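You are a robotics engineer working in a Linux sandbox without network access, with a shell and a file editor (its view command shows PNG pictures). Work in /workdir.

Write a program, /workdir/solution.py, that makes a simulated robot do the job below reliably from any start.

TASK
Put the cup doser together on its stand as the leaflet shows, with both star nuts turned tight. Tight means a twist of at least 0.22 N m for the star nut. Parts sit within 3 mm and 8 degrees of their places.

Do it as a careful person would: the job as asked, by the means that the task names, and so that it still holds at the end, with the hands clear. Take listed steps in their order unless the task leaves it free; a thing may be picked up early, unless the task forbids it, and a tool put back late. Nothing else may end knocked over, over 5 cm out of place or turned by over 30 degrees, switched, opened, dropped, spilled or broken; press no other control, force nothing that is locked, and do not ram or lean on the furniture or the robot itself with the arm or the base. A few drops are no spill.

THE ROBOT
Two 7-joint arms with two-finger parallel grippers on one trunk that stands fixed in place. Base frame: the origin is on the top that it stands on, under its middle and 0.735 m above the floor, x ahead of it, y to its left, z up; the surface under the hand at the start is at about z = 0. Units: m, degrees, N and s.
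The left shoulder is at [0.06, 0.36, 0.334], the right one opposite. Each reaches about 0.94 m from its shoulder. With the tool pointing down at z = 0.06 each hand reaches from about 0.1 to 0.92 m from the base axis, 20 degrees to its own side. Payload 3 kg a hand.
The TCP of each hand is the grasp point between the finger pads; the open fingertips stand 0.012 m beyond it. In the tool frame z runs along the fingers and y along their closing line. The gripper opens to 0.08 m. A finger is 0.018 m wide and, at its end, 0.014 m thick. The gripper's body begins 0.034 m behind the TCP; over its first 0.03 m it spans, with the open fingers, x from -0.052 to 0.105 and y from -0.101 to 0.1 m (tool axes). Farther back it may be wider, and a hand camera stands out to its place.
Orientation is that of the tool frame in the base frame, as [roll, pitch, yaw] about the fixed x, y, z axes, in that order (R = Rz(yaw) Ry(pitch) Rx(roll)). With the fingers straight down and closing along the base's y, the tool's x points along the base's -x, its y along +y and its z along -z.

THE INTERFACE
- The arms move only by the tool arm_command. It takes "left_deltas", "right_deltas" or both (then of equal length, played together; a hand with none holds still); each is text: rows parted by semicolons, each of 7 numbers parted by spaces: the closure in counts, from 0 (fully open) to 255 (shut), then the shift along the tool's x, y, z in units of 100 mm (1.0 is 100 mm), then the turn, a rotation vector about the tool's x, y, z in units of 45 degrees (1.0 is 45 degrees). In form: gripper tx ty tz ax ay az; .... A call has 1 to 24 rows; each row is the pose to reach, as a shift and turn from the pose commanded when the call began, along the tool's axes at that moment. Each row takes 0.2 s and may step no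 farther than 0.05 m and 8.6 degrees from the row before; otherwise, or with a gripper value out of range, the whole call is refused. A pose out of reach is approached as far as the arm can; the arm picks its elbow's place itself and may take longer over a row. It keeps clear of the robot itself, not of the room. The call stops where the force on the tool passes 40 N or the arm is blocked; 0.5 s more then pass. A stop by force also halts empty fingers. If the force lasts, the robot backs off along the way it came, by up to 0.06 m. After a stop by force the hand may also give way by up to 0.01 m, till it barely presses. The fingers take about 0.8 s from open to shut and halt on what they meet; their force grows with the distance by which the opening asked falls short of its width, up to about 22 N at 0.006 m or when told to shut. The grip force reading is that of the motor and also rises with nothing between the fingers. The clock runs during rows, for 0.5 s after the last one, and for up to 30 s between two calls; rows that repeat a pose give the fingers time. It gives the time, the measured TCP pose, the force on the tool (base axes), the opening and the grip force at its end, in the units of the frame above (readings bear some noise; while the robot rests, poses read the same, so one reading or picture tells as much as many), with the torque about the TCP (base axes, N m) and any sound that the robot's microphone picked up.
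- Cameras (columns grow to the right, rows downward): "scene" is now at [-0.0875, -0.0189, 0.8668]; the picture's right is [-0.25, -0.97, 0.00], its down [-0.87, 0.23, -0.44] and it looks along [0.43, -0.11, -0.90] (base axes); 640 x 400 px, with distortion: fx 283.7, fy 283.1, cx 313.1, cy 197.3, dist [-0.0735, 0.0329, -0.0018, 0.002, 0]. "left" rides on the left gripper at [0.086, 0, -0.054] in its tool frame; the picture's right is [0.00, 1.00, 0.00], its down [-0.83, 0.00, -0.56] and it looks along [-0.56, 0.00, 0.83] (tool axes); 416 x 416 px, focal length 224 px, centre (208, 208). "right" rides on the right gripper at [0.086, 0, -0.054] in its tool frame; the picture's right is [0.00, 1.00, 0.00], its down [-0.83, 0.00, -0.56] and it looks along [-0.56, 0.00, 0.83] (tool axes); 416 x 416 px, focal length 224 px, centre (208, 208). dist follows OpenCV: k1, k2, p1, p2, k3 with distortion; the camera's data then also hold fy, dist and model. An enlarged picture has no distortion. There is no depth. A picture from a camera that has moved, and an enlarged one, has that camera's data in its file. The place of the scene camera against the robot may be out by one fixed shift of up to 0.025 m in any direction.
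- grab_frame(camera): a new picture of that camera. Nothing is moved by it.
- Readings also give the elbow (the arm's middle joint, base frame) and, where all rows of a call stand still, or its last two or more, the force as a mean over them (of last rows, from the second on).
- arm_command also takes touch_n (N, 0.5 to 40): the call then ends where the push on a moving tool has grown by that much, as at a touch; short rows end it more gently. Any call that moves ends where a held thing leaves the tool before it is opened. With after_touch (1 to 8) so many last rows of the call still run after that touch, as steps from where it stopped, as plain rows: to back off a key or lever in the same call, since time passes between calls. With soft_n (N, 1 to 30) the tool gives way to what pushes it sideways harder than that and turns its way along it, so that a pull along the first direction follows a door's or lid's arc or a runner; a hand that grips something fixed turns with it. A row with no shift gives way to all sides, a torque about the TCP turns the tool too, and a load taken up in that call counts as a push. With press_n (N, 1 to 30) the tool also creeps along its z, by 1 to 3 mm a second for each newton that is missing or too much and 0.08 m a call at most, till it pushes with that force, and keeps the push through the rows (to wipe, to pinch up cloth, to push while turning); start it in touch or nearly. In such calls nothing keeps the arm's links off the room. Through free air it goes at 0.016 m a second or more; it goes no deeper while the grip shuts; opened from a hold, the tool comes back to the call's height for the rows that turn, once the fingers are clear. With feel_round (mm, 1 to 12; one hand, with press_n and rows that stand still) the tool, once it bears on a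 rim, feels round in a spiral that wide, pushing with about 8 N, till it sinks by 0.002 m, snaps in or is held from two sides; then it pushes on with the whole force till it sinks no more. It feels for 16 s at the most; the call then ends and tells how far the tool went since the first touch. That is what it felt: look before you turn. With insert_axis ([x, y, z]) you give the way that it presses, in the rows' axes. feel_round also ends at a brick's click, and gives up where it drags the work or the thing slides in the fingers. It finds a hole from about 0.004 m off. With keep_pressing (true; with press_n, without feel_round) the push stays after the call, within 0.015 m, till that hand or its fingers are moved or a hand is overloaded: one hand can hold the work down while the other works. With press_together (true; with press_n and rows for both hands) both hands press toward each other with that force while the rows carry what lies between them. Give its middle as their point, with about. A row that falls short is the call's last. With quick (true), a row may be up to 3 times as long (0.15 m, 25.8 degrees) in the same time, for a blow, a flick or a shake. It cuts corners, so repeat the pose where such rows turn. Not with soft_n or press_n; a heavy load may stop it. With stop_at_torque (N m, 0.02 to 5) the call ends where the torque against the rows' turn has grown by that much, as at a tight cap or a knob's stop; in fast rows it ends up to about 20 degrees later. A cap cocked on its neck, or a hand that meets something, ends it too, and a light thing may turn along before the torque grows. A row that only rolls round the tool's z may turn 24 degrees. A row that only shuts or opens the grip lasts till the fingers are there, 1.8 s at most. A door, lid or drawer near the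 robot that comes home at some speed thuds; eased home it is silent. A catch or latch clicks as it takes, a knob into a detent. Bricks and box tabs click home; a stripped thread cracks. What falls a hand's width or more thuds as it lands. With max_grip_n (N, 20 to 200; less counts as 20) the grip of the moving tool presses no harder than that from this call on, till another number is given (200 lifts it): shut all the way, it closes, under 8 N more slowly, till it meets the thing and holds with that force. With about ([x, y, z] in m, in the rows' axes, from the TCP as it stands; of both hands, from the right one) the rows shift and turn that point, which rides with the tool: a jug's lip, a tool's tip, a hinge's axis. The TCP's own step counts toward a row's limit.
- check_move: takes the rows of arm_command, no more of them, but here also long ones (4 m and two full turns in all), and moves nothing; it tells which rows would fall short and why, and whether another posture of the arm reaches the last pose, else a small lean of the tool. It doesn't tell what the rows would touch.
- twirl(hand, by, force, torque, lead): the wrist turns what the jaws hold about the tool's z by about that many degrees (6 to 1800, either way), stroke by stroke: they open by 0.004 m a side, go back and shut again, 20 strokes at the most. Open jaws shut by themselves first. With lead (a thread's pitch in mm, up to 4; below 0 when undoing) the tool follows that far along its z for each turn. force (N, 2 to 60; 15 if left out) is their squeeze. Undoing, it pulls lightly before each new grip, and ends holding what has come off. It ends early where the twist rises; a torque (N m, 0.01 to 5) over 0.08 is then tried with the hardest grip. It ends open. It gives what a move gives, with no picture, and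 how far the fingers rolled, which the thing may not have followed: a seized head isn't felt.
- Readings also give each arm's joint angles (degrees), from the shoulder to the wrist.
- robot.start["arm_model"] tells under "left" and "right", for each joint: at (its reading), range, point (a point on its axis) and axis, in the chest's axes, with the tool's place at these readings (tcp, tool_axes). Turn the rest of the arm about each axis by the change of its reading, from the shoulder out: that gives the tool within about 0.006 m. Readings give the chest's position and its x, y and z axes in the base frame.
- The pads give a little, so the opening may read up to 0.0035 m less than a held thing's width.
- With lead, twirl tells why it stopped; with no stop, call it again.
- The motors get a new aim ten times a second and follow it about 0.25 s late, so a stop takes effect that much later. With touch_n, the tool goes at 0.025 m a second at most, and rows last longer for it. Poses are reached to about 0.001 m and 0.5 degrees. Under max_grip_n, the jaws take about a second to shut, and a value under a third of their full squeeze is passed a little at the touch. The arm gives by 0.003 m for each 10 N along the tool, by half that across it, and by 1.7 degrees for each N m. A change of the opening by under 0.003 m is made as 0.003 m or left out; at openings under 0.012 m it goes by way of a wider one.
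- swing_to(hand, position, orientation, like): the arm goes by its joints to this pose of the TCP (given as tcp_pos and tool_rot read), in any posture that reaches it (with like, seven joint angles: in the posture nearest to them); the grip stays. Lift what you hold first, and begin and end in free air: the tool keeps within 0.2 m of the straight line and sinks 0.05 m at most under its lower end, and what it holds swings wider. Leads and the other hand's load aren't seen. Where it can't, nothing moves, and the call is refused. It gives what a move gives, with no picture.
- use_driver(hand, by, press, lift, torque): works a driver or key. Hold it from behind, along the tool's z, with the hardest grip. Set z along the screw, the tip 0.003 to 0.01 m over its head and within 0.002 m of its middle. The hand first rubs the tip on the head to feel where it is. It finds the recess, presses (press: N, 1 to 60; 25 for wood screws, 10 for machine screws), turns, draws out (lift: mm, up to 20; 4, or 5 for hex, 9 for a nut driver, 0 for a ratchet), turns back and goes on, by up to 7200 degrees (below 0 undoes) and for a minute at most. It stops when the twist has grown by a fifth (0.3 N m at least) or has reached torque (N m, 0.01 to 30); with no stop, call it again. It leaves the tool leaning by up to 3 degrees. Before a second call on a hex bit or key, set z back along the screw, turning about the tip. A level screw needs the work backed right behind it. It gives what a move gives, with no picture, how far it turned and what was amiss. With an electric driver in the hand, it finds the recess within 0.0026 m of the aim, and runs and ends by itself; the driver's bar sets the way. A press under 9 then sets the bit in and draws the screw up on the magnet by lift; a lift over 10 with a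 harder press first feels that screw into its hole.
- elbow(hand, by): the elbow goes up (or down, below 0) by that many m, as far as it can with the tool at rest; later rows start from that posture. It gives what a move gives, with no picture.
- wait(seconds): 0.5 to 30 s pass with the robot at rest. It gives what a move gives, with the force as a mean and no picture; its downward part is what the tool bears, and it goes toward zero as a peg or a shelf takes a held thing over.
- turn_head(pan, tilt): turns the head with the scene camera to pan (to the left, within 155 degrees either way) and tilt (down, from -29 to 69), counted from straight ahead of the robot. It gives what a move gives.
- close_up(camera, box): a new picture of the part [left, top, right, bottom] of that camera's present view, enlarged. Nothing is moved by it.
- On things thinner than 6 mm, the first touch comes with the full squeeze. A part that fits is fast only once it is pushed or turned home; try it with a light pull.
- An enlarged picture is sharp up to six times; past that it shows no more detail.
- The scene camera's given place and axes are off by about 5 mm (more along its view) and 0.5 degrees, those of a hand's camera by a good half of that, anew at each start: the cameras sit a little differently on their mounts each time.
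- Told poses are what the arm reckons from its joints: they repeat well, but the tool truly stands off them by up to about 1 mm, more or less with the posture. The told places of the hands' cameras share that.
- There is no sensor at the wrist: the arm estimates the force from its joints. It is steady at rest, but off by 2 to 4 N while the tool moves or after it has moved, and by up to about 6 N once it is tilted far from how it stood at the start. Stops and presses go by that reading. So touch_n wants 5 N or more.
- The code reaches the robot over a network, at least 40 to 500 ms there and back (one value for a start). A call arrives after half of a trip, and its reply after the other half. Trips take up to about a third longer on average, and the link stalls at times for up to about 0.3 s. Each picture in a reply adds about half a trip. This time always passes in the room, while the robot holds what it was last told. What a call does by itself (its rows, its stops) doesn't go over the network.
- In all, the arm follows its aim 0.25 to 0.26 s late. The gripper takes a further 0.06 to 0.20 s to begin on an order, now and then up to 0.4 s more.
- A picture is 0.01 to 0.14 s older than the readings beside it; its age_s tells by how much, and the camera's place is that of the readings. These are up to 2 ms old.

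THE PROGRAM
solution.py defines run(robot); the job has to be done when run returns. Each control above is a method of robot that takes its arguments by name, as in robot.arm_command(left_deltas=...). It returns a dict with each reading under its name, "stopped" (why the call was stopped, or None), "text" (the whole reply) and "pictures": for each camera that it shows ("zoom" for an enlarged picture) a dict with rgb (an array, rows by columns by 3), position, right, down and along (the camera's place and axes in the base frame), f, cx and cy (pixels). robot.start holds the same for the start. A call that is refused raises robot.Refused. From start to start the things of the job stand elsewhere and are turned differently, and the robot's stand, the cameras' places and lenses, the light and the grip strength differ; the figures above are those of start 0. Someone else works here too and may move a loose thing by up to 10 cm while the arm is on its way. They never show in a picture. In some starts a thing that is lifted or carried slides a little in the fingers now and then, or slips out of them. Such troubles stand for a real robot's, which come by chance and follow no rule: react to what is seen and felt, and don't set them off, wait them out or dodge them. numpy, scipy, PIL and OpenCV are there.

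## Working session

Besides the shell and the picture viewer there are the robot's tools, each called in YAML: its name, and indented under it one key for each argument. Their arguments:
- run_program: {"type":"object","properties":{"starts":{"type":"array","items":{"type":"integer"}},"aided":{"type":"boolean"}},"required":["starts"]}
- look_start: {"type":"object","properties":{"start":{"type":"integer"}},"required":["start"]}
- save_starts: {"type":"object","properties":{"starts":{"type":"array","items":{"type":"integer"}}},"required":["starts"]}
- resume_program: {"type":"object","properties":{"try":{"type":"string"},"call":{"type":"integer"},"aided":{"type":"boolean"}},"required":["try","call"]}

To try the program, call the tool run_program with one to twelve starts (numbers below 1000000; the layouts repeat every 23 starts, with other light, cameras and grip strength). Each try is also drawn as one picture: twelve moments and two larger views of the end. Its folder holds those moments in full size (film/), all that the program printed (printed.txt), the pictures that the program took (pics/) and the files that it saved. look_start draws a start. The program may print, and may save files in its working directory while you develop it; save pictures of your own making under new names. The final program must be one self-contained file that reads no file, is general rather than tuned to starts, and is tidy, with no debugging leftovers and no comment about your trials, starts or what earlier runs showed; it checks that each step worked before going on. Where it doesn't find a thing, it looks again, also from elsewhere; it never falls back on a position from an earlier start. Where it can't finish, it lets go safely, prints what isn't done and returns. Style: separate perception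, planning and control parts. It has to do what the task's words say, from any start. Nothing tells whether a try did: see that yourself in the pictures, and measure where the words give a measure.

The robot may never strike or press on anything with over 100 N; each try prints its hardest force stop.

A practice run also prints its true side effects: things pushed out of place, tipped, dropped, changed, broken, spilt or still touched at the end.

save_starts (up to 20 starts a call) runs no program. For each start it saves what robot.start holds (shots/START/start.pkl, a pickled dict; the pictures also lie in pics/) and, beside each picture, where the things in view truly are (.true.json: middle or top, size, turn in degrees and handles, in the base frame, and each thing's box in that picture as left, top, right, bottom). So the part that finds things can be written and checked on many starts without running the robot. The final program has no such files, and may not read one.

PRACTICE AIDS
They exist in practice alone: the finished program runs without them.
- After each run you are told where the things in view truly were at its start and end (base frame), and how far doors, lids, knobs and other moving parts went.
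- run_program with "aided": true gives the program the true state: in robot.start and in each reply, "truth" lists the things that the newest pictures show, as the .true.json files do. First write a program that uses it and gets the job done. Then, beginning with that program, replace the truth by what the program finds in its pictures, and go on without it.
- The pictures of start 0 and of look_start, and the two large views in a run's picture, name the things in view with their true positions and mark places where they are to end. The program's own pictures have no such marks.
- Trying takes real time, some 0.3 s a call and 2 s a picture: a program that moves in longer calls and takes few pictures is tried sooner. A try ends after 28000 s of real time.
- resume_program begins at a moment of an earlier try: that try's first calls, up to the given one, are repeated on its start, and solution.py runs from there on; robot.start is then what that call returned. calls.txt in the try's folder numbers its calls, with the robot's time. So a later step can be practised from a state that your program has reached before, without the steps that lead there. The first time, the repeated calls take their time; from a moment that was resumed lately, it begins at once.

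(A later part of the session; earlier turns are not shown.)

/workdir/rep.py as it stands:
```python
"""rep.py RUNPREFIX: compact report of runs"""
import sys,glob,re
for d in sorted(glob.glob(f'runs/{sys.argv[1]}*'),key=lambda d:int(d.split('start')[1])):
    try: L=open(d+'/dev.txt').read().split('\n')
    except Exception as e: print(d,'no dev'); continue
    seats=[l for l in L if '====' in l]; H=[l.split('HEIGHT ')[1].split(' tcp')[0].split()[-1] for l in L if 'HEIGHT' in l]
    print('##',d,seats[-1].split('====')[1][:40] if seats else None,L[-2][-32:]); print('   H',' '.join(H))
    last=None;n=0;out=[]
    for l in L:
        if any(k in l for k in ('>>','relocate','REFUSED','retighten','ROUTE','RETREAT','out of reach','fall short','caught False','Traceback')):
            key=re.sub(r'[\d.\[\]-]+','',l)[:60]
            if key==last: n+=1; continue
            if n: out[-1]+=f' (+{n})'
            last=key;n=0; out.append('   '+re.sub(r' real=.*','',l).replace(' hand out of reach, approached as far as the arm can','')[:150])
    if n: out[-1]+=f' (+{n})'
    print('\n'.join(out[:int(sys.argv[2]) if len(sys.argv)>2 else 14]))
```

run_program:
  starts: [3,0]

```text
start 3: the program ran to its end; ended at 1521 s after 815 calls; force stops 0; side effects: tasting leaflet tipped; tasting leaflet on the floor; tasting leaflet was pushed out of place; tasting leaflet was dropped, not set down; picture: runs/021_start3/film.png
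truly, at the start (base frame, m): thrust ring middle [0.022, 0.219, 0.005], turned 47.0 degrees; cup disc middle [0.351, 0.269, 0.013], turned -76.0 degrees; dose spacer middle [0.003, -0.121, 0.007], turned 58.0 degrees; liner disc middle [0.295, -0.254, 0.013], turned -83.0 degrees; dosing cup middle [0.175, 0.144, 0.019], turned -59.0 degrees; cup liner middle [0.2, -0.091, 0.02], turned 156.0 degrees; dosing cup middle [0.605, 0.446, 0.019], turned 7.0 degrees; cup liner middle [0.375, -0.379, 0.02], turned 167.0 degrees; dosing cup middle [0.292, 0.565, 0.019], turned -37.0 degrees; cup liner middle [0.33, -0.463, 0.02], turned 175.0 degrees; dosing cup middle [0.434, 0.436, 0.019], turned -38.0 degrees; cup liner middle [0.433, -0.371, 0.02], turned -105.0 degrees; dosing cup middle [0.237, 0.5, 0.019], turned 102.0 degrees; cup liner middle [0.505, -0.344, 0.02], turned -78.0 degrees; dosing cup middle [0.332, 0.409, 0.019], turned -171.0 degrees; cup liner middle [0.471, -0.482, 0.02], turned 100.0 degrees
truly, at the end (base frame, m): cup disc middle [0.34, 0.06, 0.039], turned -32.0 degrees; dose spacer middle [0.003, -0.121, 0.007], turned 58.0 degrees; liner disc middle [0.295, -0.254, 0.013], turned -83.0 degrees; dosing cup middle [0.338, 0.005, 0.037], turned -62.0 degrees; cup liner middle [0.2, -0.091, 0.02], turned 156.0 degrees; dosing cup middle [0.392, 0.031, 0.044], turned 50.0 degrees; cup liner middle [0.375, -0.379, 0.02], turned 167.0 degrees; dosing cup middle [0.491, 0.067, 0.017], turned -158.0 degrees; cup liner middle [0.33, -0.463, 0.02], turned 175.0 degrees; dosing cup middle [0.388, 0.086, 0.037], turned 49.0 degrees; cup liner middle [0.433, -0.371, 0.02], turned -105.0 degrees; dosing cup middle [0.294, 0.089, 0.037], turned 138.0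 degrees; cup liner middle [0.505, -0.344, 0.02], turned -78.0 degrees; dosing cup middle [0.342, 0.115, 0.037], turned 163.0 degrees; cup liner middle [0.471, -0.482, 0.02], turned 100.0 degrees; post sleeve middle [0.34, -0.052, 0.048], turned 24.0 degrees
[805] >> Trying again: the dosing cup cannot be gripped where it lies.
[805] >> Trying again: the dosing cup cannot be gripped where it lies.
[805] >> Trying again: the dosing cup cannot be gripped where it lies.
[805] >> Not finished: the dosing cup cannot be gripped where it lies. Still to be fitted: dosing cup, dose spacer, liner disc, cup liner, cup liner, cup liner, cup liner, cup liner, cup liner, scraper, star nut, star nut. 16 [813] END real 2327 cpu 552

start 0: the program ran to its end; ended at 1667 s after 838 calls; force stops 0; side effects: none; picture: runs/021_start0/film.png
truly, at the start (base frame, m): thrust ring middle [0.231, 0.03, 0.005], turned -116.0 degrees; cup disc middle [0.434, 0.091, 0.013], turned -88.0 degrees; dose spacer middle [0.274, -0.558, 0.007], turned 88.0 degrees; liner disc middle [0.417, -0.481, 0.013], turned -91.0 degrees; dosing cup middle [0.399, 0.228, 0.019], turned 143.0 degrees; dosing cup middle [0.122, 0.216, 0.019], turned 88.0 degrees; cup liner middle [0.2, -0.183, 0.02], turned 78.0 degrees; dosing cup middle [0.272, 0.153, 0.019], turned -29.0 degrees; cup liner middle [0.571, -0.486, 0.02], turned -121.0 degrees; dosing cup middle [0.211, -0.058, 0.019], turned 106.0 degrees; cup liner middle [0.464, -0.697, 0.02], turned 78.0 degrees; dosing cup middle [0.593, 0.1, 0.019], turned -73.0 degrees; cup liner middle [0.238, -0.35, 0.02], turned -174.0 degrees; dosing cup middle [0.624, 0.166, 0.019], turned 16.0 degrees; cup liner middle [0.524,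 -0.35, 0.02], turned -103.0 degrees; post sleeve middle [0.525, -0.218, 0.036], turned 23.0 degrees
truly, at the end (base frame, m): cup disc middle [0.39, -0.19, 0.039], turned -90.0 degrees; liner disc middle [0.39, -0.19, 0.079], turned -30.0 degrees; dosing cup middle [0.438, -0.218, 0.037], turned 46.0 degrees; cup liner middle [0.342, -0.218, 0.062], turned -10.0 degrees; dosing cup middle [0.343, -0.217, 0.037], turned -157.0 degrees; cup liner middle [0.391, -0.135, 0.062], turned 124.0 degrees; dosing cup middle [0.39, -0.245, 0.037], turned -87.0 degrees; cup liner middle [0.438, -0.218, 0.062], turned -151.0 degrees; cup liner middle [0.437, -0.163, 0.062], turned 149.0 degrees; dosing cup middle [0.343, -0.162, 0.037], turned 14.0 degrees; cup liner middle [0.343, -0.162, 0.062], turned 160.0 degrees; dosing cup middle [0.437, -0.163, 0.037], turned 18.0 degrees; cup liner middle [0.39, -0.245, 0.062], turned -86.0 degrees; post sleeve middle [0.39, -0.302, 0.048], turned 21.0 degrees; leaf scraper middle [0.39, -0.271, 0.093], turned -90.0 degrees; star nut middle [0.39, -0.19, 0.103], turned -13.0 degrees
[132] >> Trying again: the star nut cannot be gripped where it lies.
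[834] >> The cup doser is assembled. 2 [838] END real 2724 cpu 144
```

```bash
cd /workdir && python3 rep.py 021 40
```

```text
## runs/021_start0  19 star nut t=1428.4 real=2395 cpu=136 [838] END real 2724 cpu 144
   H 0.8 -0.7 -0.1 -0.4 1.1 -2.2 -2.9 -2.0 -1.8 -1.0 0.5 0.2 0.1 -1.5 0.8 -1.9 -1.0 1.2 -0.3 1.0
   [63] relocate scraper [0.181, -0.121] t=137.8
   [91] relocate star nut [0.502, -0.285] t=188.0 (+1)
   [132] >> Trying again: the star nut cannot be gripped where it lies.
   [345] relocate dosing cup [0.12, 0.216] t=598.1
   [396] relocate dose spacer [0.274, -0.559] t=688.8
   [605] relocate cup liner [0.237, -0.351] t=1012.3 (+1)
   [781] relocate star nut [0.189, -0.422] t=1428.4
   [834] >> The cup doser is assembled.
## runs/021_start3  8 dosing cup t=1503.7 real=2311 cpu=551 [813] END real 2327 cpu 552
   H 2.4 -0.5 -0.2 -2.7 None None -2.1 -2.2 -1.8
   [74] relocate star nut [0.178, 0.263] t=149.3
   [138] relocate thrust ring [0.021, 0.219] t=252.2
   [165] REFUSED swing_to was refused: it found no way there; nothing moved {'hand': 'right', 'position': array([ 0.151, -0.185,  0.107]), 'like': array(
   [166]   extra {'right hand would fall short': "row 2, 3 (row 2: the arm would meet the robot's body; short by 0.084 m and 0.0 degrees; another posture
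   [166] REFUSED swing_to was refused: it found no way there; nothing moved {'hand': 'right', 'position': array([ 0.151, -0.185,  0.107]), 'like': array(
   [167]   extra {'right hand would fall short': "row 2, 3 (row 2: the arm would meet the robot's body; short by 0.084 m and 0.0 degrees; another posture
   [167] >> Trying again: the right hand cannot go in that way.
   [183] >> Trying again: the thrust ring has to be gripped anew.
   [301] >> Trying again: the dosing cup is no longer where it was.
   [492] >> Trying again: the dosing cup slipped out of the fingers.
   [517] relocate dosing cup [0.333, 0.411] t=895.0
   [596] relocate dosing cup [0.611, 0.826] lean 99 t=1041.0
   [602] >> Trying again: the dosing cup is no longer where it was.
   [602] relocate dosing cup [-0.125, 0.483] lean 99 t=1051.3
   [610] >> Trying again: the dosing cup is no longer where it was.
   [633] relocate dosing cup [0.758, 0.824] lean 99 t=1131.3
   [638] >> Trying again: the dosing cup is no longer where it was.
   [704] relocate dosing cup [0.312, 0.666] lean 99 t=1306.0
   [715] >> Trying again: the dosing cup is no longer where it was.
   [750] relocate dosing cup [0.237, 0.498] t=1410.3
   [805] >> Trying again: the dosing cup cannot be gripped where it lies. (+6)
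   [805] >> Not finished: the dosing cup cannot be gripped where it lies. Still to be fitted: dosing cup, dose spacer, liner disc, cup liner, cup liner, 
```

View /workdir/runs/021_start3/film.png

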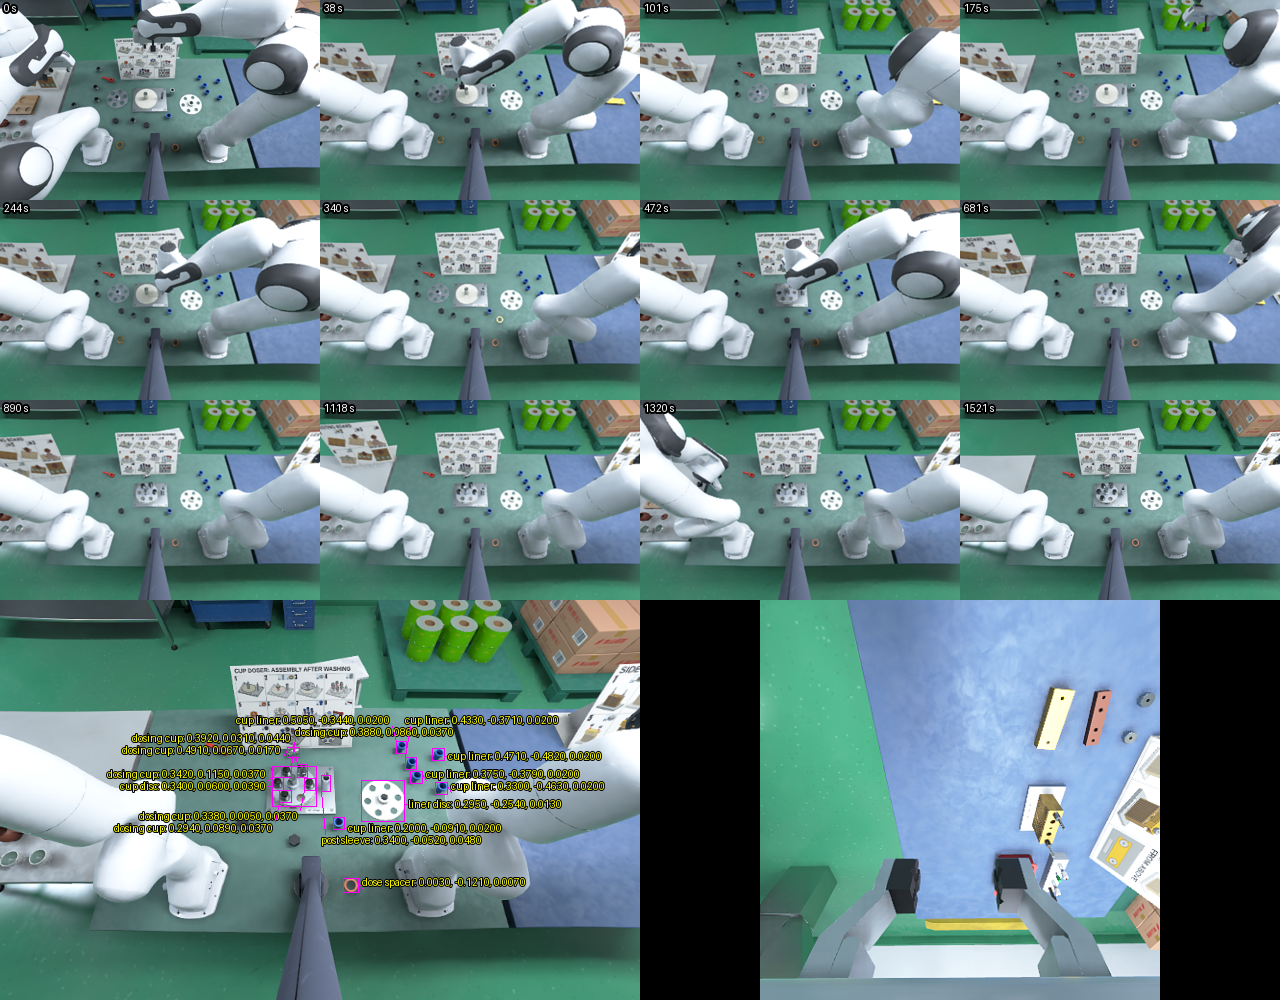

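```bash
cd /workdir && grep -v "extra\|ROUTE" runs/021_start3/dev.txt | awk -F'[][]' '$2>=138 && $2<=184' | grep -v "sight_seat" | sed 's/ real=.*//' | cut -c1-190 | head -24; echo ....; grep -v "extra\|ROUTE" runs/021_start3/dev.txt | awk -F'[][]' '$2>=262 && $2<=520' | grep -v "review\|swung True" | sed 's/ real=.*//' | cut -c1-200 | head -90
```

```text
[138] HEIGHT post sleeve 2.4 tcp 0.2152
[138] fit_part ==== 1 thrust ring t=252.2
[138] relocate thrust ring [0.021, 0.219] t=252.2
[144]   swung True right 1 [ 82.5  20.4   2.1 136.5 -67.6  -2.   62. ] dq [ 0. -0. -0.  0.  0. -0. -1.] elbow off 0.001 err 0.0009 0.34
[146]   locate p26 review thrust ring sup 0.66 shown 1.00 col 0.58 d [ 1.11  0.03 -0.04] r [0.01 0.   1.22]
[146] grip right thrust ring [0.022, 0.219] cost 11.6 tilt 24 q [ 82.5  20.4   2.1 136.5 -67.6  -2.   62. ] t=265.3
[148]   locate p27 grip thrust ring sup 0.83 shown 1.00 col 0.71 d [-0.06  0.78 -0.28] r [ 0.06 -0.    6.54]
[152]   fit p28 measure_load thrust ring sup 0.92 shown 0.84 col 0.69 d [-0.34 -0.25 -0.16] r [-0.03  0.02 -0.05]
[152]   locate p28 measure_load thrust ring sup 0.93 shown 0.84 col 0.69 d [-0.34 -0.17 -0.19] r [-0.03  0.02 -0.02]
[152] put_down  t=276.6
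[165] REFUSED swing_to was refused: it found no way there; nothing moved {'hand': 'right', 'position': array([ 0.151, -0.185,  0.107]), 'like': array([ -50.338,   53.834,   98.347,  171.969,
[165]   swung True right 2 [ -59.4   33.1  113.2  173.7  -48.7   59.  -164.9] dq [ -9. -21.  15.   2.  15. -18. -10.] elbow off 0.130 err 0.0027 1.21
[166] REFUSED swing_to was refused: it found no way there; nothing moved {'hand': 'right', 'position': array([ 0.151, -0.185,  0.107]), 'like': array([ -50.338,   53.834,   98.347,  171.969,
[167] >> Trying again: the right hand cannot go in that way.
[168] fit_part ==== 1 thrust ring t=299.5
[168] line_up right w 0.0421 held [ 3.9237  0.34   16.7146] t=299.5
[168] put_down  t=299.5
[178]   swung True right 2 [  95.2  -14.7  -28.5  172.   -21.9   45.9 -182.5] dq [-2.  0.  2.  0.  1. -0. -0.] elbow off 0.004 err 0.0003 0.21
[181]   call arm_command right {'touch_n': 5} stopped: stopped in row 6 (right hand): the force on the tool changed by as much as was asked [0.15, -0.1568, 0.0167] F [-0.1, 1.5, -0.6] T [-0.
[183] >> Trying again: the thrust ring has to be gripped anew.
[184] fit_part ==== 1 thrust ring t=322.7
....
[263]   fit p38 sight_seat stand sup 0.60 shown 0.55 d [-0.04 -0.19 -0.03] r [ 0.02 -0.05  0.  ]
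[263] HEIGHT cup disc -0.2 tcp 0.172
[263] fit_part ==== 3 dosing cup t=453.8
[268] grip right dosing cup [0.174, 0.145] cost 11.5 tilt 0 q [ 43.   19.4  32.6 133.6 -20.   31.4 -28.8] t=459.6
[270]   locate p40 grip dosing cup sup 0.71 shown 1.00 col 0.32 d [-0.29  0.36 -0.45] r [ 0.11  0.1  -0.88]
[273] line_up right w 0.0295 held [-0.3239  0.     38.3   ] t=469.4
[277]   fit p41 measure_load dosing cup sup 0.54 shown 0.85 col 0.29 d [-0.03 -0.19 -0.05] r [ 0.37  0.18 -0.01]
[277]   locate p41 measure_load dosing cup sup 0.51 shown 0.85 col 0.29 d [-0.85  1.44 -0.93] r [1.1  0.41 2.64]
[277]   locate p41 measure_load dosing cup sup 0.56 shown 0.85 col 0.29 d [-0.49  0.79 -0.5 ] r [ 0.94  0.33 -0.59]
[277]   fit p41 sight_seat cup disc sup 0.63 shown 0.70 col 0.96 d [-0.26  0.14  0.27] r [0.02 0.   0.07]
[279]   fit p42 measure_load dosing cup sup 0.62 shown 0.85 col 0.33 d [-0.17  0.03  0.03] r [0.14 0.15 0.05]
[279]   locate p42 measure_load dosing cup sup 0.59 shown 0.85 col 0.33 d [-0.68  0.94 -0.54] r [0.4  0.33 0.87]
[279]   fit p42 sight_seat cup disc sup 0.73 shown 0.20 col 0.82 d [-0.11  0.    0.3 ] r [0.02 0.01 0.04]
[282] slide_home seated 56.1 short -0.0 t=481.6
[283]   pushed 7  to 62.6 at 62.3 F [1.1, 0.6, -1.6]
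[284]   pushed 14  to 56.1 at 56.1 F [1.4, -0.1, -1.2]
[287]   fit p43 sight_seat cup disc sup 0.60 shown 0.78 col 0.97 d [-0.04 -0.31  0.02] r [ 0.01 -0.    0.32]
[287] HEIGHT dosing cup -2.7 tcp 0.1832
[287] fit_part ==== 4 dosing cup t=488.8
[301]   discover [44] ['dosing cup [0.604, 0.381]'] missing []
[301] >> Trying again: the dosing cup is no longer where it was.
[301] fit_part ==== 4 dosing cup t=513.7
[305] grip left dosing cup [0.604, 0.38] cost 5.1 tilt 0 q [ -5.5  19.5   3.2 128.8  -2.6  31.4 -45.1] t=517.6
[307]   locate p46 grip dosing cup sup 0.60 shown 1.00 col 0.23 d [ 0.63 -0.33 -0.47] r [-0.01 -0.12  5.9 ]
[310] line_up left w 0.0291 held [ 0.0297  0.     37.9933] t=527.3
[316]   fit p47 measure_load dosing cup sup 0.55 shown 0.85 col 0.48 d [ 0.13 -0.06 -0.06] r [-0.   -0.21  0.05]
[316]   locate p47 measure_load dosing cup sup 0.54 shown 0.85 col 0.49 d [ 0.98  0.01 -0.54] r [ 0.02 -0.41 -2.21]
[316]   fit p47 sight_seat cup disc sup 0.70 shown 0.39 col 0.87 d [-0.33  0.28 -0.15] r [0.01 0.01 0.22]
[318]   fit p48 measure_load dosing cup sup 0.65 shown 0.85 col 0.67 d [-0.15  0.02  0.03] r [ 0.05 -0.02  0.02]
[318]   locate p48 measure_load dosing cup sup 0.65 shown 0.85 col 0.67 d [-0.31  0.1   0.11] r [ 0.24  0.05 -1.29]
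[318]   fit p48 sight_seat cup disc sup 0.61 shown 0.11 col 0.69 d [ 0.57 -0.15  0.12] r [ 0.   -0.    0.39]
[321] slide_home seated 55.7 short -0.0 t=541.7
[322]   pushed 7  to 62.2 at 68.3 F [0.7, -0.1, 1.6]
[323]   call arm_command left {'press_n': 8, 'feel_round': 3} stopped: stopped in row 3 (left hand): it sank and bears again, or is held from two sides [0.3925, 0.0337, 0.0663] F [1.4, 1.5, 1.1] T [-0
[325]   pushed 14  to 55.7 at 66.3 F [0.6, 0.8, 2.8]
[327]   pushed 20 sway to 55.7 at 62.4 F [6.2, -2.0, 1.5]
[329]   pushed 20  to 55.7 at 62.4 F [6.5, -3.4, 1.0]
[332]   fit p49 sight_seat cup disc sup 0.64 shown 0.71 col 0.93 d [-0.29  0.52 -0.01] r [-0.    0.01 -3.67]
[332] HEIGHT dosing cup None tcp 0.1812
[332] take_stock  t=568.2
[346]   discover [50, 51, 52, 53, 54, 55, 56, 57] ['liner disc [0.293, -0.254]', 'cup liner [0.505, -0.345]', 'scraper [0.518, 0.364]', 'cup liner [0.47, -0.483]', 'cup liner [0.374, -0.38]', 'cup lin
[350]   discover [58] [] missing ['dosing cup', 'star nut']
[357]   discover [59] ['dosing cup [0.292, 0.565]', 'dosing cup [0.24, 0.498]'] missing ['dosing cup', 'star nut']
[364]   discover [60] ['star nut [0.145, 0.055]'] missing ['dosing cup']
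[368]   discover [61] [] missing ['dosing cup']
[382]   discover [62] [] missing ['dosing cup']
[390]   discover [63] [] missing ['dosing cup']
[397]   discover [64] [] missing ['dosing cup']
[402]   discover [65] [] missing ['dosing cup']
[412]   discover [66] [] missing ['dosing cup']
[416]   discover [67] [] missing ['dosing cup']
[426]   discover [68] [] missing ['dosing cup']
[432]   discover [69] [] missing ['dosing cup']
[444]   discover [70] [] missing ['dosing cup']
[455]   fit p71 sight_seat cup disc sup 0.68 shown 0.67 col 0.94 d [-0.09 -0.16 -0.17] r [-0.   0.  -0.1]
[455] HEIGHT dosing cup None tcp 0.1832
[455] fit_part ==== 5 dosing cup t=776.6
[460] grip left dosing cup [0.434, 0.436] cost 5.9 tilt 0 q [-31.5  -0.4  19.8 159.3   0.2  21.1 -41.8] t=782.7
[462]   locate p73 grip dosing cup sup 0.58 shown 1.00 col 0.46 d [ 1.52 -0.22 -0.56] r [ 0.03 -0.21 -8.67]
[465] line_up left w 0.0293 held [-0.3956  0.     38.5994] t=792.0
[469]   fit p74 measure_load dosing cup sup 0.47 shown 0.85 col 0.29 d [-0.18  0.04 -0.06] r [ 0.23 -0.14  0.02]
[469]   locate p74 measure_load dosing cup sup 0.47 shown 0.85 col 0.28 d [ 0.09  0.46 -0.24] r [ 0.56 -0.34 -1.55]
[469]   locate p74 measure_load dosing cup sup 0.47 shown 0.85 col 0.28 d [ 0.09  0.46 -0.24] r [ 0.56 -0.34 -1.55]
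[469]   fit p74 sight_seat cup disc sup 0.70 shown 0.38 col 0.93 d [-0.48 -0.14 -0.45] r [-0.01 -0.   -0.24]
[471]   fit p75 measure_load dosing cup sup 0.56 shown 0.84 col 0.34 d [-0.01  0.23  0.05] r [ 0.12 -0.07  0.01]
[471]   locate p75 measure_load dosing cup sup 0.54 shown 0.85 col 0.33 d [ 0.4   0.97 -0.45] r [ 0.28 -0.09 -2.92]
[471]   fit p75 sight_seat cup disc sup 0.62 shown 0.11 col 0.91 d [0.58 0.25 0.05] r [0.   0.   0.23]
[474] slide_home seated 56.2 short -0.0 t=805.5
[475]   pushed 7  to 62.7 at 63.1 F [-1.6, 1.8, 0.5]
[477]   pushed 14  to 56.2 at 56.2 F [-1.3, 0.2, -0.2]
[480]   fit p76 sight_seat cup disc sup 0.67 shown 0.62 col 0.94 d [-0.75 -0.1  -0.14] r [-0.01 -0.    2.46]
[480] HEIGHT dosing cup -2.1 tcp 0.1843
[480] fit_part ==== 6 dosing cup t=814.2
[485] grip left dosing cup [0.292, 0.564] cost 11.1 tilt 0 q [-11.6 -12.8 -37.2 171.9 -23.2  19.8 -41.2] t=820.5
[487]   locate p78 grip dosing cup sup 0.61 shown 1.00 col 0.35 d [ 2.08 -0.24 -0.63] r [-0.01 -0.27 -5.31]
[490] line_up left w 0.0293 held [-0.3827  0.     39.1016] t=830.4
[492]   call arm_command left {} stopped: stopped in row 23 (left hand): the held thing left the tool [0.4055, 0.2767, 0.1629] F [-0.2, 0.6, -0.1] T [-0.01, -0.18, -0.03] w 0.0 {'t': 835.9, 'heard': '
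[492]   swung None left 1 [  53.9  -18.8  -45.6  163.   -26.9   32.9 -134.3] dq [  5.  -4. -38.   3. -23.  -2.  61.] elbow off 0.065 err 0.1761 72.35
[492] >> Trying again: the dosing cup slipped out of the fingers.
[492] fit_part ==== 6 dosing cup t=835.9
[492] take_stock  t=835.9
[506]   discover [79, 80, 81, 82, 83, 84, 85, 86] ['liner disc [0.293, -0.254]', 'cup liner [0.505, -0.345]', 'scraper [0.517, 0.364]', 'cup liner [0.47, -0.483]', 'cup liner [0.432, -0.372]', 'dose s
[510]   discover [87] [] missing ['star nut']
[517]   discover [88] ['star nut [0.239, 0.497]'] missing []
[517] relocate dosing cup [0.333, 0.411] t=895.0
```

```bash
cd /workdir && wc -l src/*.py && ls runs | tail -20
```

```text
   129 src/dev_tail.py
   402 src/p1_geometry.py
   343 src/p2_perception.py
   354 src/p3_planning.py
   298 src/p4_control.py
   692 src/p5_task.py
  2218 total
016_start8
017_start0
017_start3
017_start5
017_start8
018_start3
019_start3
020_start0
020_start1
020_start10
020_start11
020_start2
020_start3
020_start4
020_start5
020_start6
020_start7
020_start9
021_start0
021_start3
```

```bash
cd /workdir && cat src/p1_geometry.py
```

```text
"""Assembles the cup doser on its stand, in the order of the leaflet.

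Sections: geometry (poses and measured shapes), perception (edge models matched to
pictures), planning (reach and clearance), control (the arms) and the job itself.
Lengths are in metres and angles in degrees, except that shapes are given in millimetres.
"""
import copy
import functools
import itertools
from dataclasses import dataclass

import cv2
import numpy as np
from scipy.optimize import least_squares
from scipy.spatial import cKDTree
from scipy.spatial.transform import Rotation

MM = 0.001


# --------------------------------------------------------------------------------------
# Geometry
# --------------------------------------------------------------------------------------

def make_pose(position=(0, 0, 0), rotation=np.eye(3)):
    pose = np.eye(4)
    pose[:3, :3], pose[:3, 3] = rotation, position
    return pose


def shift(x=0.0, y=0.0, z=0.0):
    return make_pose((x, y, z))


def spin(rotation_vector):
    return Rotation.from_rotvec(rotation_vector, degrees=True).as_matrix()


def turn(x=0.0, y=0.0, z=0.0):
    return make_pose(rotation=spin([x, y, z]))


def rotation_vector(pose):
    return Rotation.from_matrix(pose[:3, :3]).as_rotvec(degrees=True)


def inverse(pose):
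    return make_pose(-pose[:3, :3].T @ pose[:3, 3], pose[:3, :3].T)


def apply(pose, points):
    return np.asarray(points) @ pose[:3, :3].T + pose[:3, 3]


def heading(pose):
    return np.degrees(np.arctan2(pose[1, 0], pose[0, 0]))


def lean(pose):
    """Angle between a pose's z axis and the vertical."""
    return np.degrees(np.arccos(np.clip(pose[2, 2], -1, 1)))


def apart(a, b):
    """Distance and angle between two poses."""
    return np.linalg.norm(a[:3, 3] - b[:3, 3]), np.linalg.norm(rotation_vector(inverse(a) @ b))


def close(a, b, distance, angle):
    return all(np.less(apart(a, b), (distance, angle)))


def blend(a, b, share):
    return make_pose(a[:3, 3] + (b[:3, 3] - a[:3, 3]) * share, a[:3, :3] @ spin(rotation_vector(inverse(a) @ b) * share))


def between(a, b, step, angle):
    """Evenly spaced poses after a, up to and including b."""
    count = int(np.ceil(max(*np.divide(apart(a, b), (step, angle)), 1e-6)))
    return [blend(a, b, share) for share in np.arange(1, count + 1) / count]


def at_level(pose, z):
    return shift(z=z - pose[2, 3]) @ pose


def unit(degrees):
    angle = np.radians(degrees)
    return np.stack([np.cos(angle), np.sin(angle)], -1)


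def at_height(points, z):
    return np.c_[points, np.broadcast_to(z, len(points))]


def slab_span(start, direction, half):
    """Where lines enter and leave the slab |s| < half."""
    direction = np.where(np.abs(direction) < 1e-9, 1e-9, direction)
    a, b = (-half - start) / direction, (half - start) / direction
    return np.minimum(a, b), np.maximum(a, b)


class Circle:
    def __init__(self, radius, centre=(0, 0)):
        self.radius, self.centre = radius * MM, np.array(centre) * MM

    def loop(self, spacing):
        """Points along the outline and its directions there."""
        angles = np.linspace(0, 360, max(10, int(2 * np.pi * self.radius / spacing)), endpoint=False)
        return self.centre + self.radius * unit(angles), unit(angles + 90)

    def extremes(self, eye):
        """The places of the upright edges that are seen from an eye."""
        offset = eye[:2] - self.centre
        if np.hypot(*offset) <= self.radius:
            return np.zeros((0, 2))
        spread = np.arccos(self.radius / np.hypot(*offset)) * np.array([1, -1])
        return self.centre + self.radius * unit(np.degrees(np.arctan2(offset[1], offset[0]) + spread))

    def span(self, start, direction, grow):
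        start = start - self.centre
        a, b = (direction ** 2).sum(1) + 1e-14, (start * direction).sum(1)
        root = np.sqrt(np.maximum(b * b - a * ((start ** 2).sum(1) - (self.radius + grow) ** 2), 0))
        return (-b - root) / a, (-b + root) / a

    def distance(self, points):
        return np.hypot(points[:, 0] - self.centre[0], points[:, 1] - self.centre[1]) - self.radius


class Polygon:
    """A convex outline with pairs of parallel sides; the first pair faces along x."""

    def __init__(self, widths, centre=(0, 0)):
        self.halves, self.centre = np.array(widths) * MM / 2, np.array(centre) * MM
        sides = unit(np.arange(2 * len(widths)) * 180 / len(widths))
        self.normals, halves = sides[:len(widths)], np.tile(self.halves, 2)
        self.corners = self.centre + [np.linalg.solve(sides[[i - 1, i]], halves[[i - 1, i]])
                                      for i in range(len(sides))]

    def loop(self, spacing):
        points, directions = [], []
        for a, b in zip(self.corners, np.roll(self.corners, -1, 0)):
            count = max(2, int(np.hypot(*(b - a)) / spacing))
            points.append(a + np.outer((np.arange(count) + 0.5) / count, b - a))
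            directions.append(np.tile((b - a) / np.hypot(*(b - a)), (count, 1)))
        return np.vstack(points), np.vstack(directions)

    def extremes(self, eye):
        return self.corners

    def span(self, start, direction, grow):
        enter, leave = slab_span((start - self.centre) @ self.normals.T, direction @ self.normals.T,
                                 self.halves + grow)
        return enter.max(1), leave.min(1)

    def distance(self, points):
        return (np.abs((points[:, :2] - self.centre) @ self.normals.T) - self.halves).max(1)


def rectangle(x0, x1, y0, y1):
    return Polygon((abs(x1 - x0), abs(y1 - y0)), ((x0 + x1) / 2, (y0 + y1) / 2))


def hexagon(width):
    return Polygon((width,) * 3)


def star(radius, depth, z):
    """Edge points and directions of a six-lobed outline with a lobe along x."""
    angles = np.arange(0, 360, 5.0)
    points = unit(angles) * (radius + depth * np.cos(np.radians(6 * angles)))[:, None] * MM
    directions = np.roll(points, -1, 0) - np.roll(points, 1, 0)
    return at_height(points, z * MM), at_height(directions / np.hypot(*directions.T)[:, None], 0)


class Block:
    """An upright prism with holes through it. `edges` names those that show in pictures."""

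    def __init__(self, outline, bottom, top, holes=(), edges='top bottom sides', spacing=1.5):
        self.outline, self.holes, self.edges = outline, holes, edges
        self.bottom, self.top, self.spacing = bottom * MM, top * MM, spacing * MM

    def loops(self):
        for outline in (self.outline, *self.holes):
            points, directions = outline.loop(self.spacing)
            for name, z in (('top', self.top), ('bottom', self.bottom)):
                if name in self.edges:
                    yield at_height(points, z), at_height(directions, 0)

    def sides(self, eye):
        heights = np.arange(self.bottom + self.spacing, self.top - self.spacing / 2, self.spacing)
        for place in self.outline.extremes(eye) if 'sides' in self.edges else ():
            yield at_height(np.tile(place, (len(heights), 1)), heights), np.tile([0, 0, 1.0], (len(heights), 1))

    def hides(self, points, sight, grow):
        enter, leave = slab_span(points[:, 2] - (self.top + self.bottom) / 2, sight[:, 2],
                                 (self.top - self.bottom) / 2 + grow)
        near, far = self.outline.span(points[:, :2], sight[:, :2], grow)
        enter, leave = np.maximum(np.maximum(enter, near), 0), np.minimum(np.minimum(leave, far), 1)
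        hidden = enter < leave
        for hole in self.holes if hidden.any() else ():
            near, far = hole.span(points[:, :2], sight[:, :2], -grow)
            hidden &= (near > enter) | (far < leave)
        return hidden

    def distance(self, points):
        return np.maximum(self.outline.distance(points),
                          np.maximum(points[:, 2] - self.top, self.bottom - points[:, 2]))

    def surface(self):
        spacing = max(4 * MM, 1.5 * self.spacing)
        rim = np.vstack([self.outline.loop(spacing)[0], getattr(self.outline, 'corners', np.zeros((0, 2)))])
        levels = np.linspace(self.bottom, self.top, int((self.top - self.bottom) / (1.5 * spacing)) + 2)
        face = np.array(list(itertools.product(*(np.arange(a, b, 1.5 * spacing)
                                                 for a, b in zip(rim.min(0), rim.max(0))))))
        return np.vstack([at_height(rim, z) for z in levels]
                         + [at_height(face[self.outline.distance(face) < 0], self.top)])


class Shape:
    """A rigid body made of blocks, with the edges by which it is recognised."""

    def __init__(self, *blocks, loops=()):
        self.blocks = blocks
        self.loops = [loop for block in blocks for loop in block.loops()] + list(loops)
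        self.surface = np.vstack([block.surface for block in blocks])
        self.low, self.high = self.surface.min(0), self.surface.max(0)
        self.middle, self.height = (self.low + self.high) / 2, self.high[2]
        self.radius = np.linalg.norm(self.surface - self.middle, axis=1).max()

    def edges(self, eye):
        lines = self.loops + [side for block in self.blocks for side in block.sides(eye)]
        return np.vstack([points for points, _ in lines]), np.vstack([along for _, along in lines])

    def hides(self, points, eye, grow):
        """Which of the points this shape, thickened by `grow`, hides from the eye."""
        return np.any([block.hides(points, eye - points, grow) for block in self.blocks], axis=0)

    def distance(self, points, limit):
        """How near the points come to this shape (below zero: inside it), up to `limit`."""
        points = points[np.all((points > self.low - limit) & (points < self.high + limit), axis=1)]
        return min(block.distance(points[(points[:, 2] > block.bottom - limit) & (points[:, 2] < block.top + limit)])
                   .min(initial=limit) for block in self.blocks)


def tube(inner, outer, bottom, top, **options):
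    return Block(Circle(outer), bottom, top, [Circle(inner)], **options)


def box(x0, x1, y0, y1, bottom, top, edges='', **options):
    return Block(rectangle(x0, x1, y0, y1), bottom, top, edges=edges, **options)


def disc(hole_radius, hub_radius):
    holes = [Circle(hole_radius, HOLE_CIRCLE / MM * unit(60 * i)) for i in range(6)]
    return Shape(Block(Circle(77.7), 0, 6, holes, edges='top', spacing=3),
                 Block(Circle(hub_radius), 6, 26, [hexagon(24.3)], edges='top sides', spacing=2))


@functools.lru_cache(maxsize=64)
def hand_shape(opening):
    """The gripper with its camera, in the tool frame."""
    half = opening / MM / 2
    fingers = [box(-wide, wide, side * (half + inner), side * (half + outer), back, front)
               for side in (1, -1)
               for wide, inner, outer, back, front in ((9, 0, 14.5, -6, 12), (10, 6, 21, -14, -6),
                                                       (10.5, 11, 26.5, -34, -14))]
    return Shape(*fingers, box(-22, 22, -103, 103, -118, -34, spacing=8), box(-53, -22, -17, 17, -81, -43),
                 box(69, 106, -14, 14, -83, -46), box(22, 69, -8, 8, -98, -70),
                 Block(Circle(47), -290, -95, edges='', spacing=12),
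                 box(-35, 35, 0, 90, -162, -118, spacing=12))


HOLE_CIRCLE = 55 * MM
POST = 112 * MM

# The stand's origin is under the shaft, and its x axis points at the post.
STAND = Shape(box(-95, 144.5, -99, 88, 0, 12, edges='top', spacing=4),
              Block(Circle(79.8), 12, 16, edges='top', spacing=3),
              Block(hexagon(24), 16, 87.5, spacing=2), Block(hexagon(19), 87.5, 91, edges='top'),
              Block(Circle(3.9), 91, 107, edges='sides'),
              Block(Polygon((14, 14), (112, 0)), 12, 100, spacing=2),
              Block(Polygon((10, 10), (112, 0)), 100, 103, edges='top'),
              Block(Circle(3.9, (112, 0)), 103, 119, edges='sides'))

# The leaflet's origin is the middle of its lower edge; its z axis is the printed side.
LEAFLET = Shape(box(0, 305, -210, 210, -4, 0, edges='top', spacing=6))
LEAFLET_SLOPE = turn(y=-63.5)
LEAFLET_PROP = Shape(*(box(0.5 * z, 190 - 0.3 * z, -210, 210, z - 25, z, spacing=10) for z in range(25, 226, 25)))


def mast_x(z):
    """Where the mast, which leans back, stands at a height."""
    return -0.13 * (z - 0.11)


# The mast and the arms' bases, the latter with the berth that the robot itself gives them.
TRUNK = Shape(Block(Circle(48), 0, 92, edges='', spacing=4), box(-108, 71, -30, 30, 90, 110, spacing=3),
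              *(Block(Circle(22, (mast_x(z * MM) / MM, 0)), z, z + 60, edges='', spacing=6) for z in range(110, 660, 60)),
              *(block for y in (-360, 360) for block in (
                  Block(Circle(80, (60, y)), 150, 420, edges='', spacing=6),
                  Block(Circle(104, (60, y)), 0, 152, edges='', spacing=5),
                  box(-95, 60, y - 104, y + 104, 0, 152, spacing=5))))


@dataclass(frozen=True, eq=False)
class Kind:
    """A kind of part. Its origin is the middle of its underside, as it is fitted."""
    name: str
    shape: Shape
    colour: str
    share: float          # the least share of its area that shows this colour
    symmetry: int = 1     # how many turns about z look alike; 0 for a round part
    width: float = 0.0    # across the place where it is gripped
    overlap: float = 0.0  # how far the fingertips reach down past its top
    tumbles: tuple = ()   # the tilts, other than upright, at which it comes to rest
    push_fit: bool = False


RING = Kind('thrust ring', Shape(tube(14.5, 21.7, 0, 10)), 'brass', 0.08, 0, 44 * MM, 8 * MM)
SLEEVE = Kind('post sleeve', Shape(tube(10.25, 14.8, 0, 71, spacing=2)), 'dark', 0.05, 0, 30 * MM, 13 * MM, (90,))
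CUP_DISC = Kind('cup disc', disc(15.3, 20.2), 'pale', 0.3, 6, 41 * MM, 11 * MM)
CUP = Kind('dosing cup', Shape(tube(13.7, 15, 0, 38.5), tube(15, 18.4, 14.5, 17)),
           'dark', 0.15, 0, 30 * MM, 12 * MM, (99, 180))
SPACER = Kind('dose spacer', Shape(tube(14.5, 20.8, 0, 14)), 'orange', 0.1, 0, 42 * MM, 9 * MM)
LINER_DISC = Kind('liner disc', disc(12.3, 20.7), 'pale', 0.3, 6, 42 * MM, 13 * MM)
LINER = Kind('cup liner', Shape(tube(10, 12, 1, 30, edges='bottom sides'), tube(10, 11, 0, 1, edges=''),
                                tube(13, 16.9, 30, 40, edges='top sides'), tube(10, 16.9, 30, 31, edges='bottom')),
             'blue', 0.4, 0, 34 * MM, 8 * MM, (80, 180), push_fit=True)
SCRAPER = Kind('scraper', Shape(Block(Polygon((29.7, 29.7)), 0, 20, [Polygon((14.7, 14.7))]),
                                box(-78, -15, -7, 7, 11, 20, edges='top bottom sides', spacing=2.5),
                                box(-76, -33, -3, 3, 0, 11)), 'red', 0.45, 1, 30 * MM, 13 * MM)
NUT = Kind('star nut', Shape(Block(Circle(17), 0, 6, edges='bottom'), Block(Circle(17), 6, 20.5, edges=''),
                             loops=[star(16.5, 1.5, 22), star(18.5, 1.5, 20)]),
           'grey', 0.6, 6, 35 * MM, 8 * MM, (90, 180))
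KINDS = (RING, SLEEVE, CUP_DISC, CUP, SPACER, LINER_DISC, LINER, SCRAPER, NUT)


@dataclass(frozen=True, eq=False)
class Seat:
    """Where a part belongs: on the stand, or on the disc that `on` names."""
    kind: Kind
    pose: np.ndarray
    depth: float          # how far the part slides on its shaft or in its hole
    on: Kind = None


def holes(kind, on, z, depth):
    return [Seat(kind, shift(*HOLE_CIRCLE * unit(60 * i), z), depth, on) for i in range(6)]


# The leaflet's steps 2 to 9.
SEATS = [Seat(SLEEVE, shift(POST, 0, 12 * MM), 91 * MM), Seat(RING, shift(z=16 * MM), 75 * MM),
         Seat(CUP_DISC, shift(z=26 * MM), 65 * MM),
         *holes(CUP, CUP_DISC, -8.5 * MM, 14.5 * MM),
         Seat(SPACER, shift(z=52 * MM), 39 * MM),
         Seat(LINER_DISC, shift(z=66 * MM), 25 * MM),
         *holes(LINER, LINER_DISC, -24 * MM, 30 * MM),
         Seat(SCRAPER, shift(POST, 0, 83 * MM), 20 * MM),
         Seat(NUT, shift(z=92 * MM), 15 * MM), Seat(NUT, shift(POST, 0, 103 * MM), 16 * MM)]


def last_seat(kind):
    return next(seat for seat in reversed(SEATS) if seat.kind is kind)


@dataclass(eq=False)
class Body:
    """A shape at a pose; `kind` is given for the doser's parts."""
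    shape: Shape
    pose: np.ndarray
    kind: Kind = None

    @property
    def middle(self):
        return apply(self.pose, self.shape.middle)

    @property
    def surface(self):
        return apply(self.pose, self.shape.surface)

    def moved(self, pose):
        return Body(self.shape, pose, self.kind)


def part_at(kind, pose):
    return Body(kind.shape, pose, kind)


def grounded(kind, pose):
    """A part's pose, raised or lowered until it touches the table."""
    return shift(z=-apply(pose, kind.shape.surface)[:, 2].min()) @ pose


def at_rest(part):
    """A part, put straight in the nearest of the ways in which it can rest on the table."""
    kind = part.kind
    tilt = min((0, *kind.tumbles), key=lambda tilt: abs(tilt - lean(part.pose)))
    yaw = heading(part.pose @ turn(y=-tilt)) if kind.symmetry or tilt % 180 else 0
    pose = grounded(kind, turn(z=yaw) @ turn(y=tilt))
    return part.moved(shift(*(part.middle - apply(pose, kind.shape.middle))[:2]) @ pose)
```

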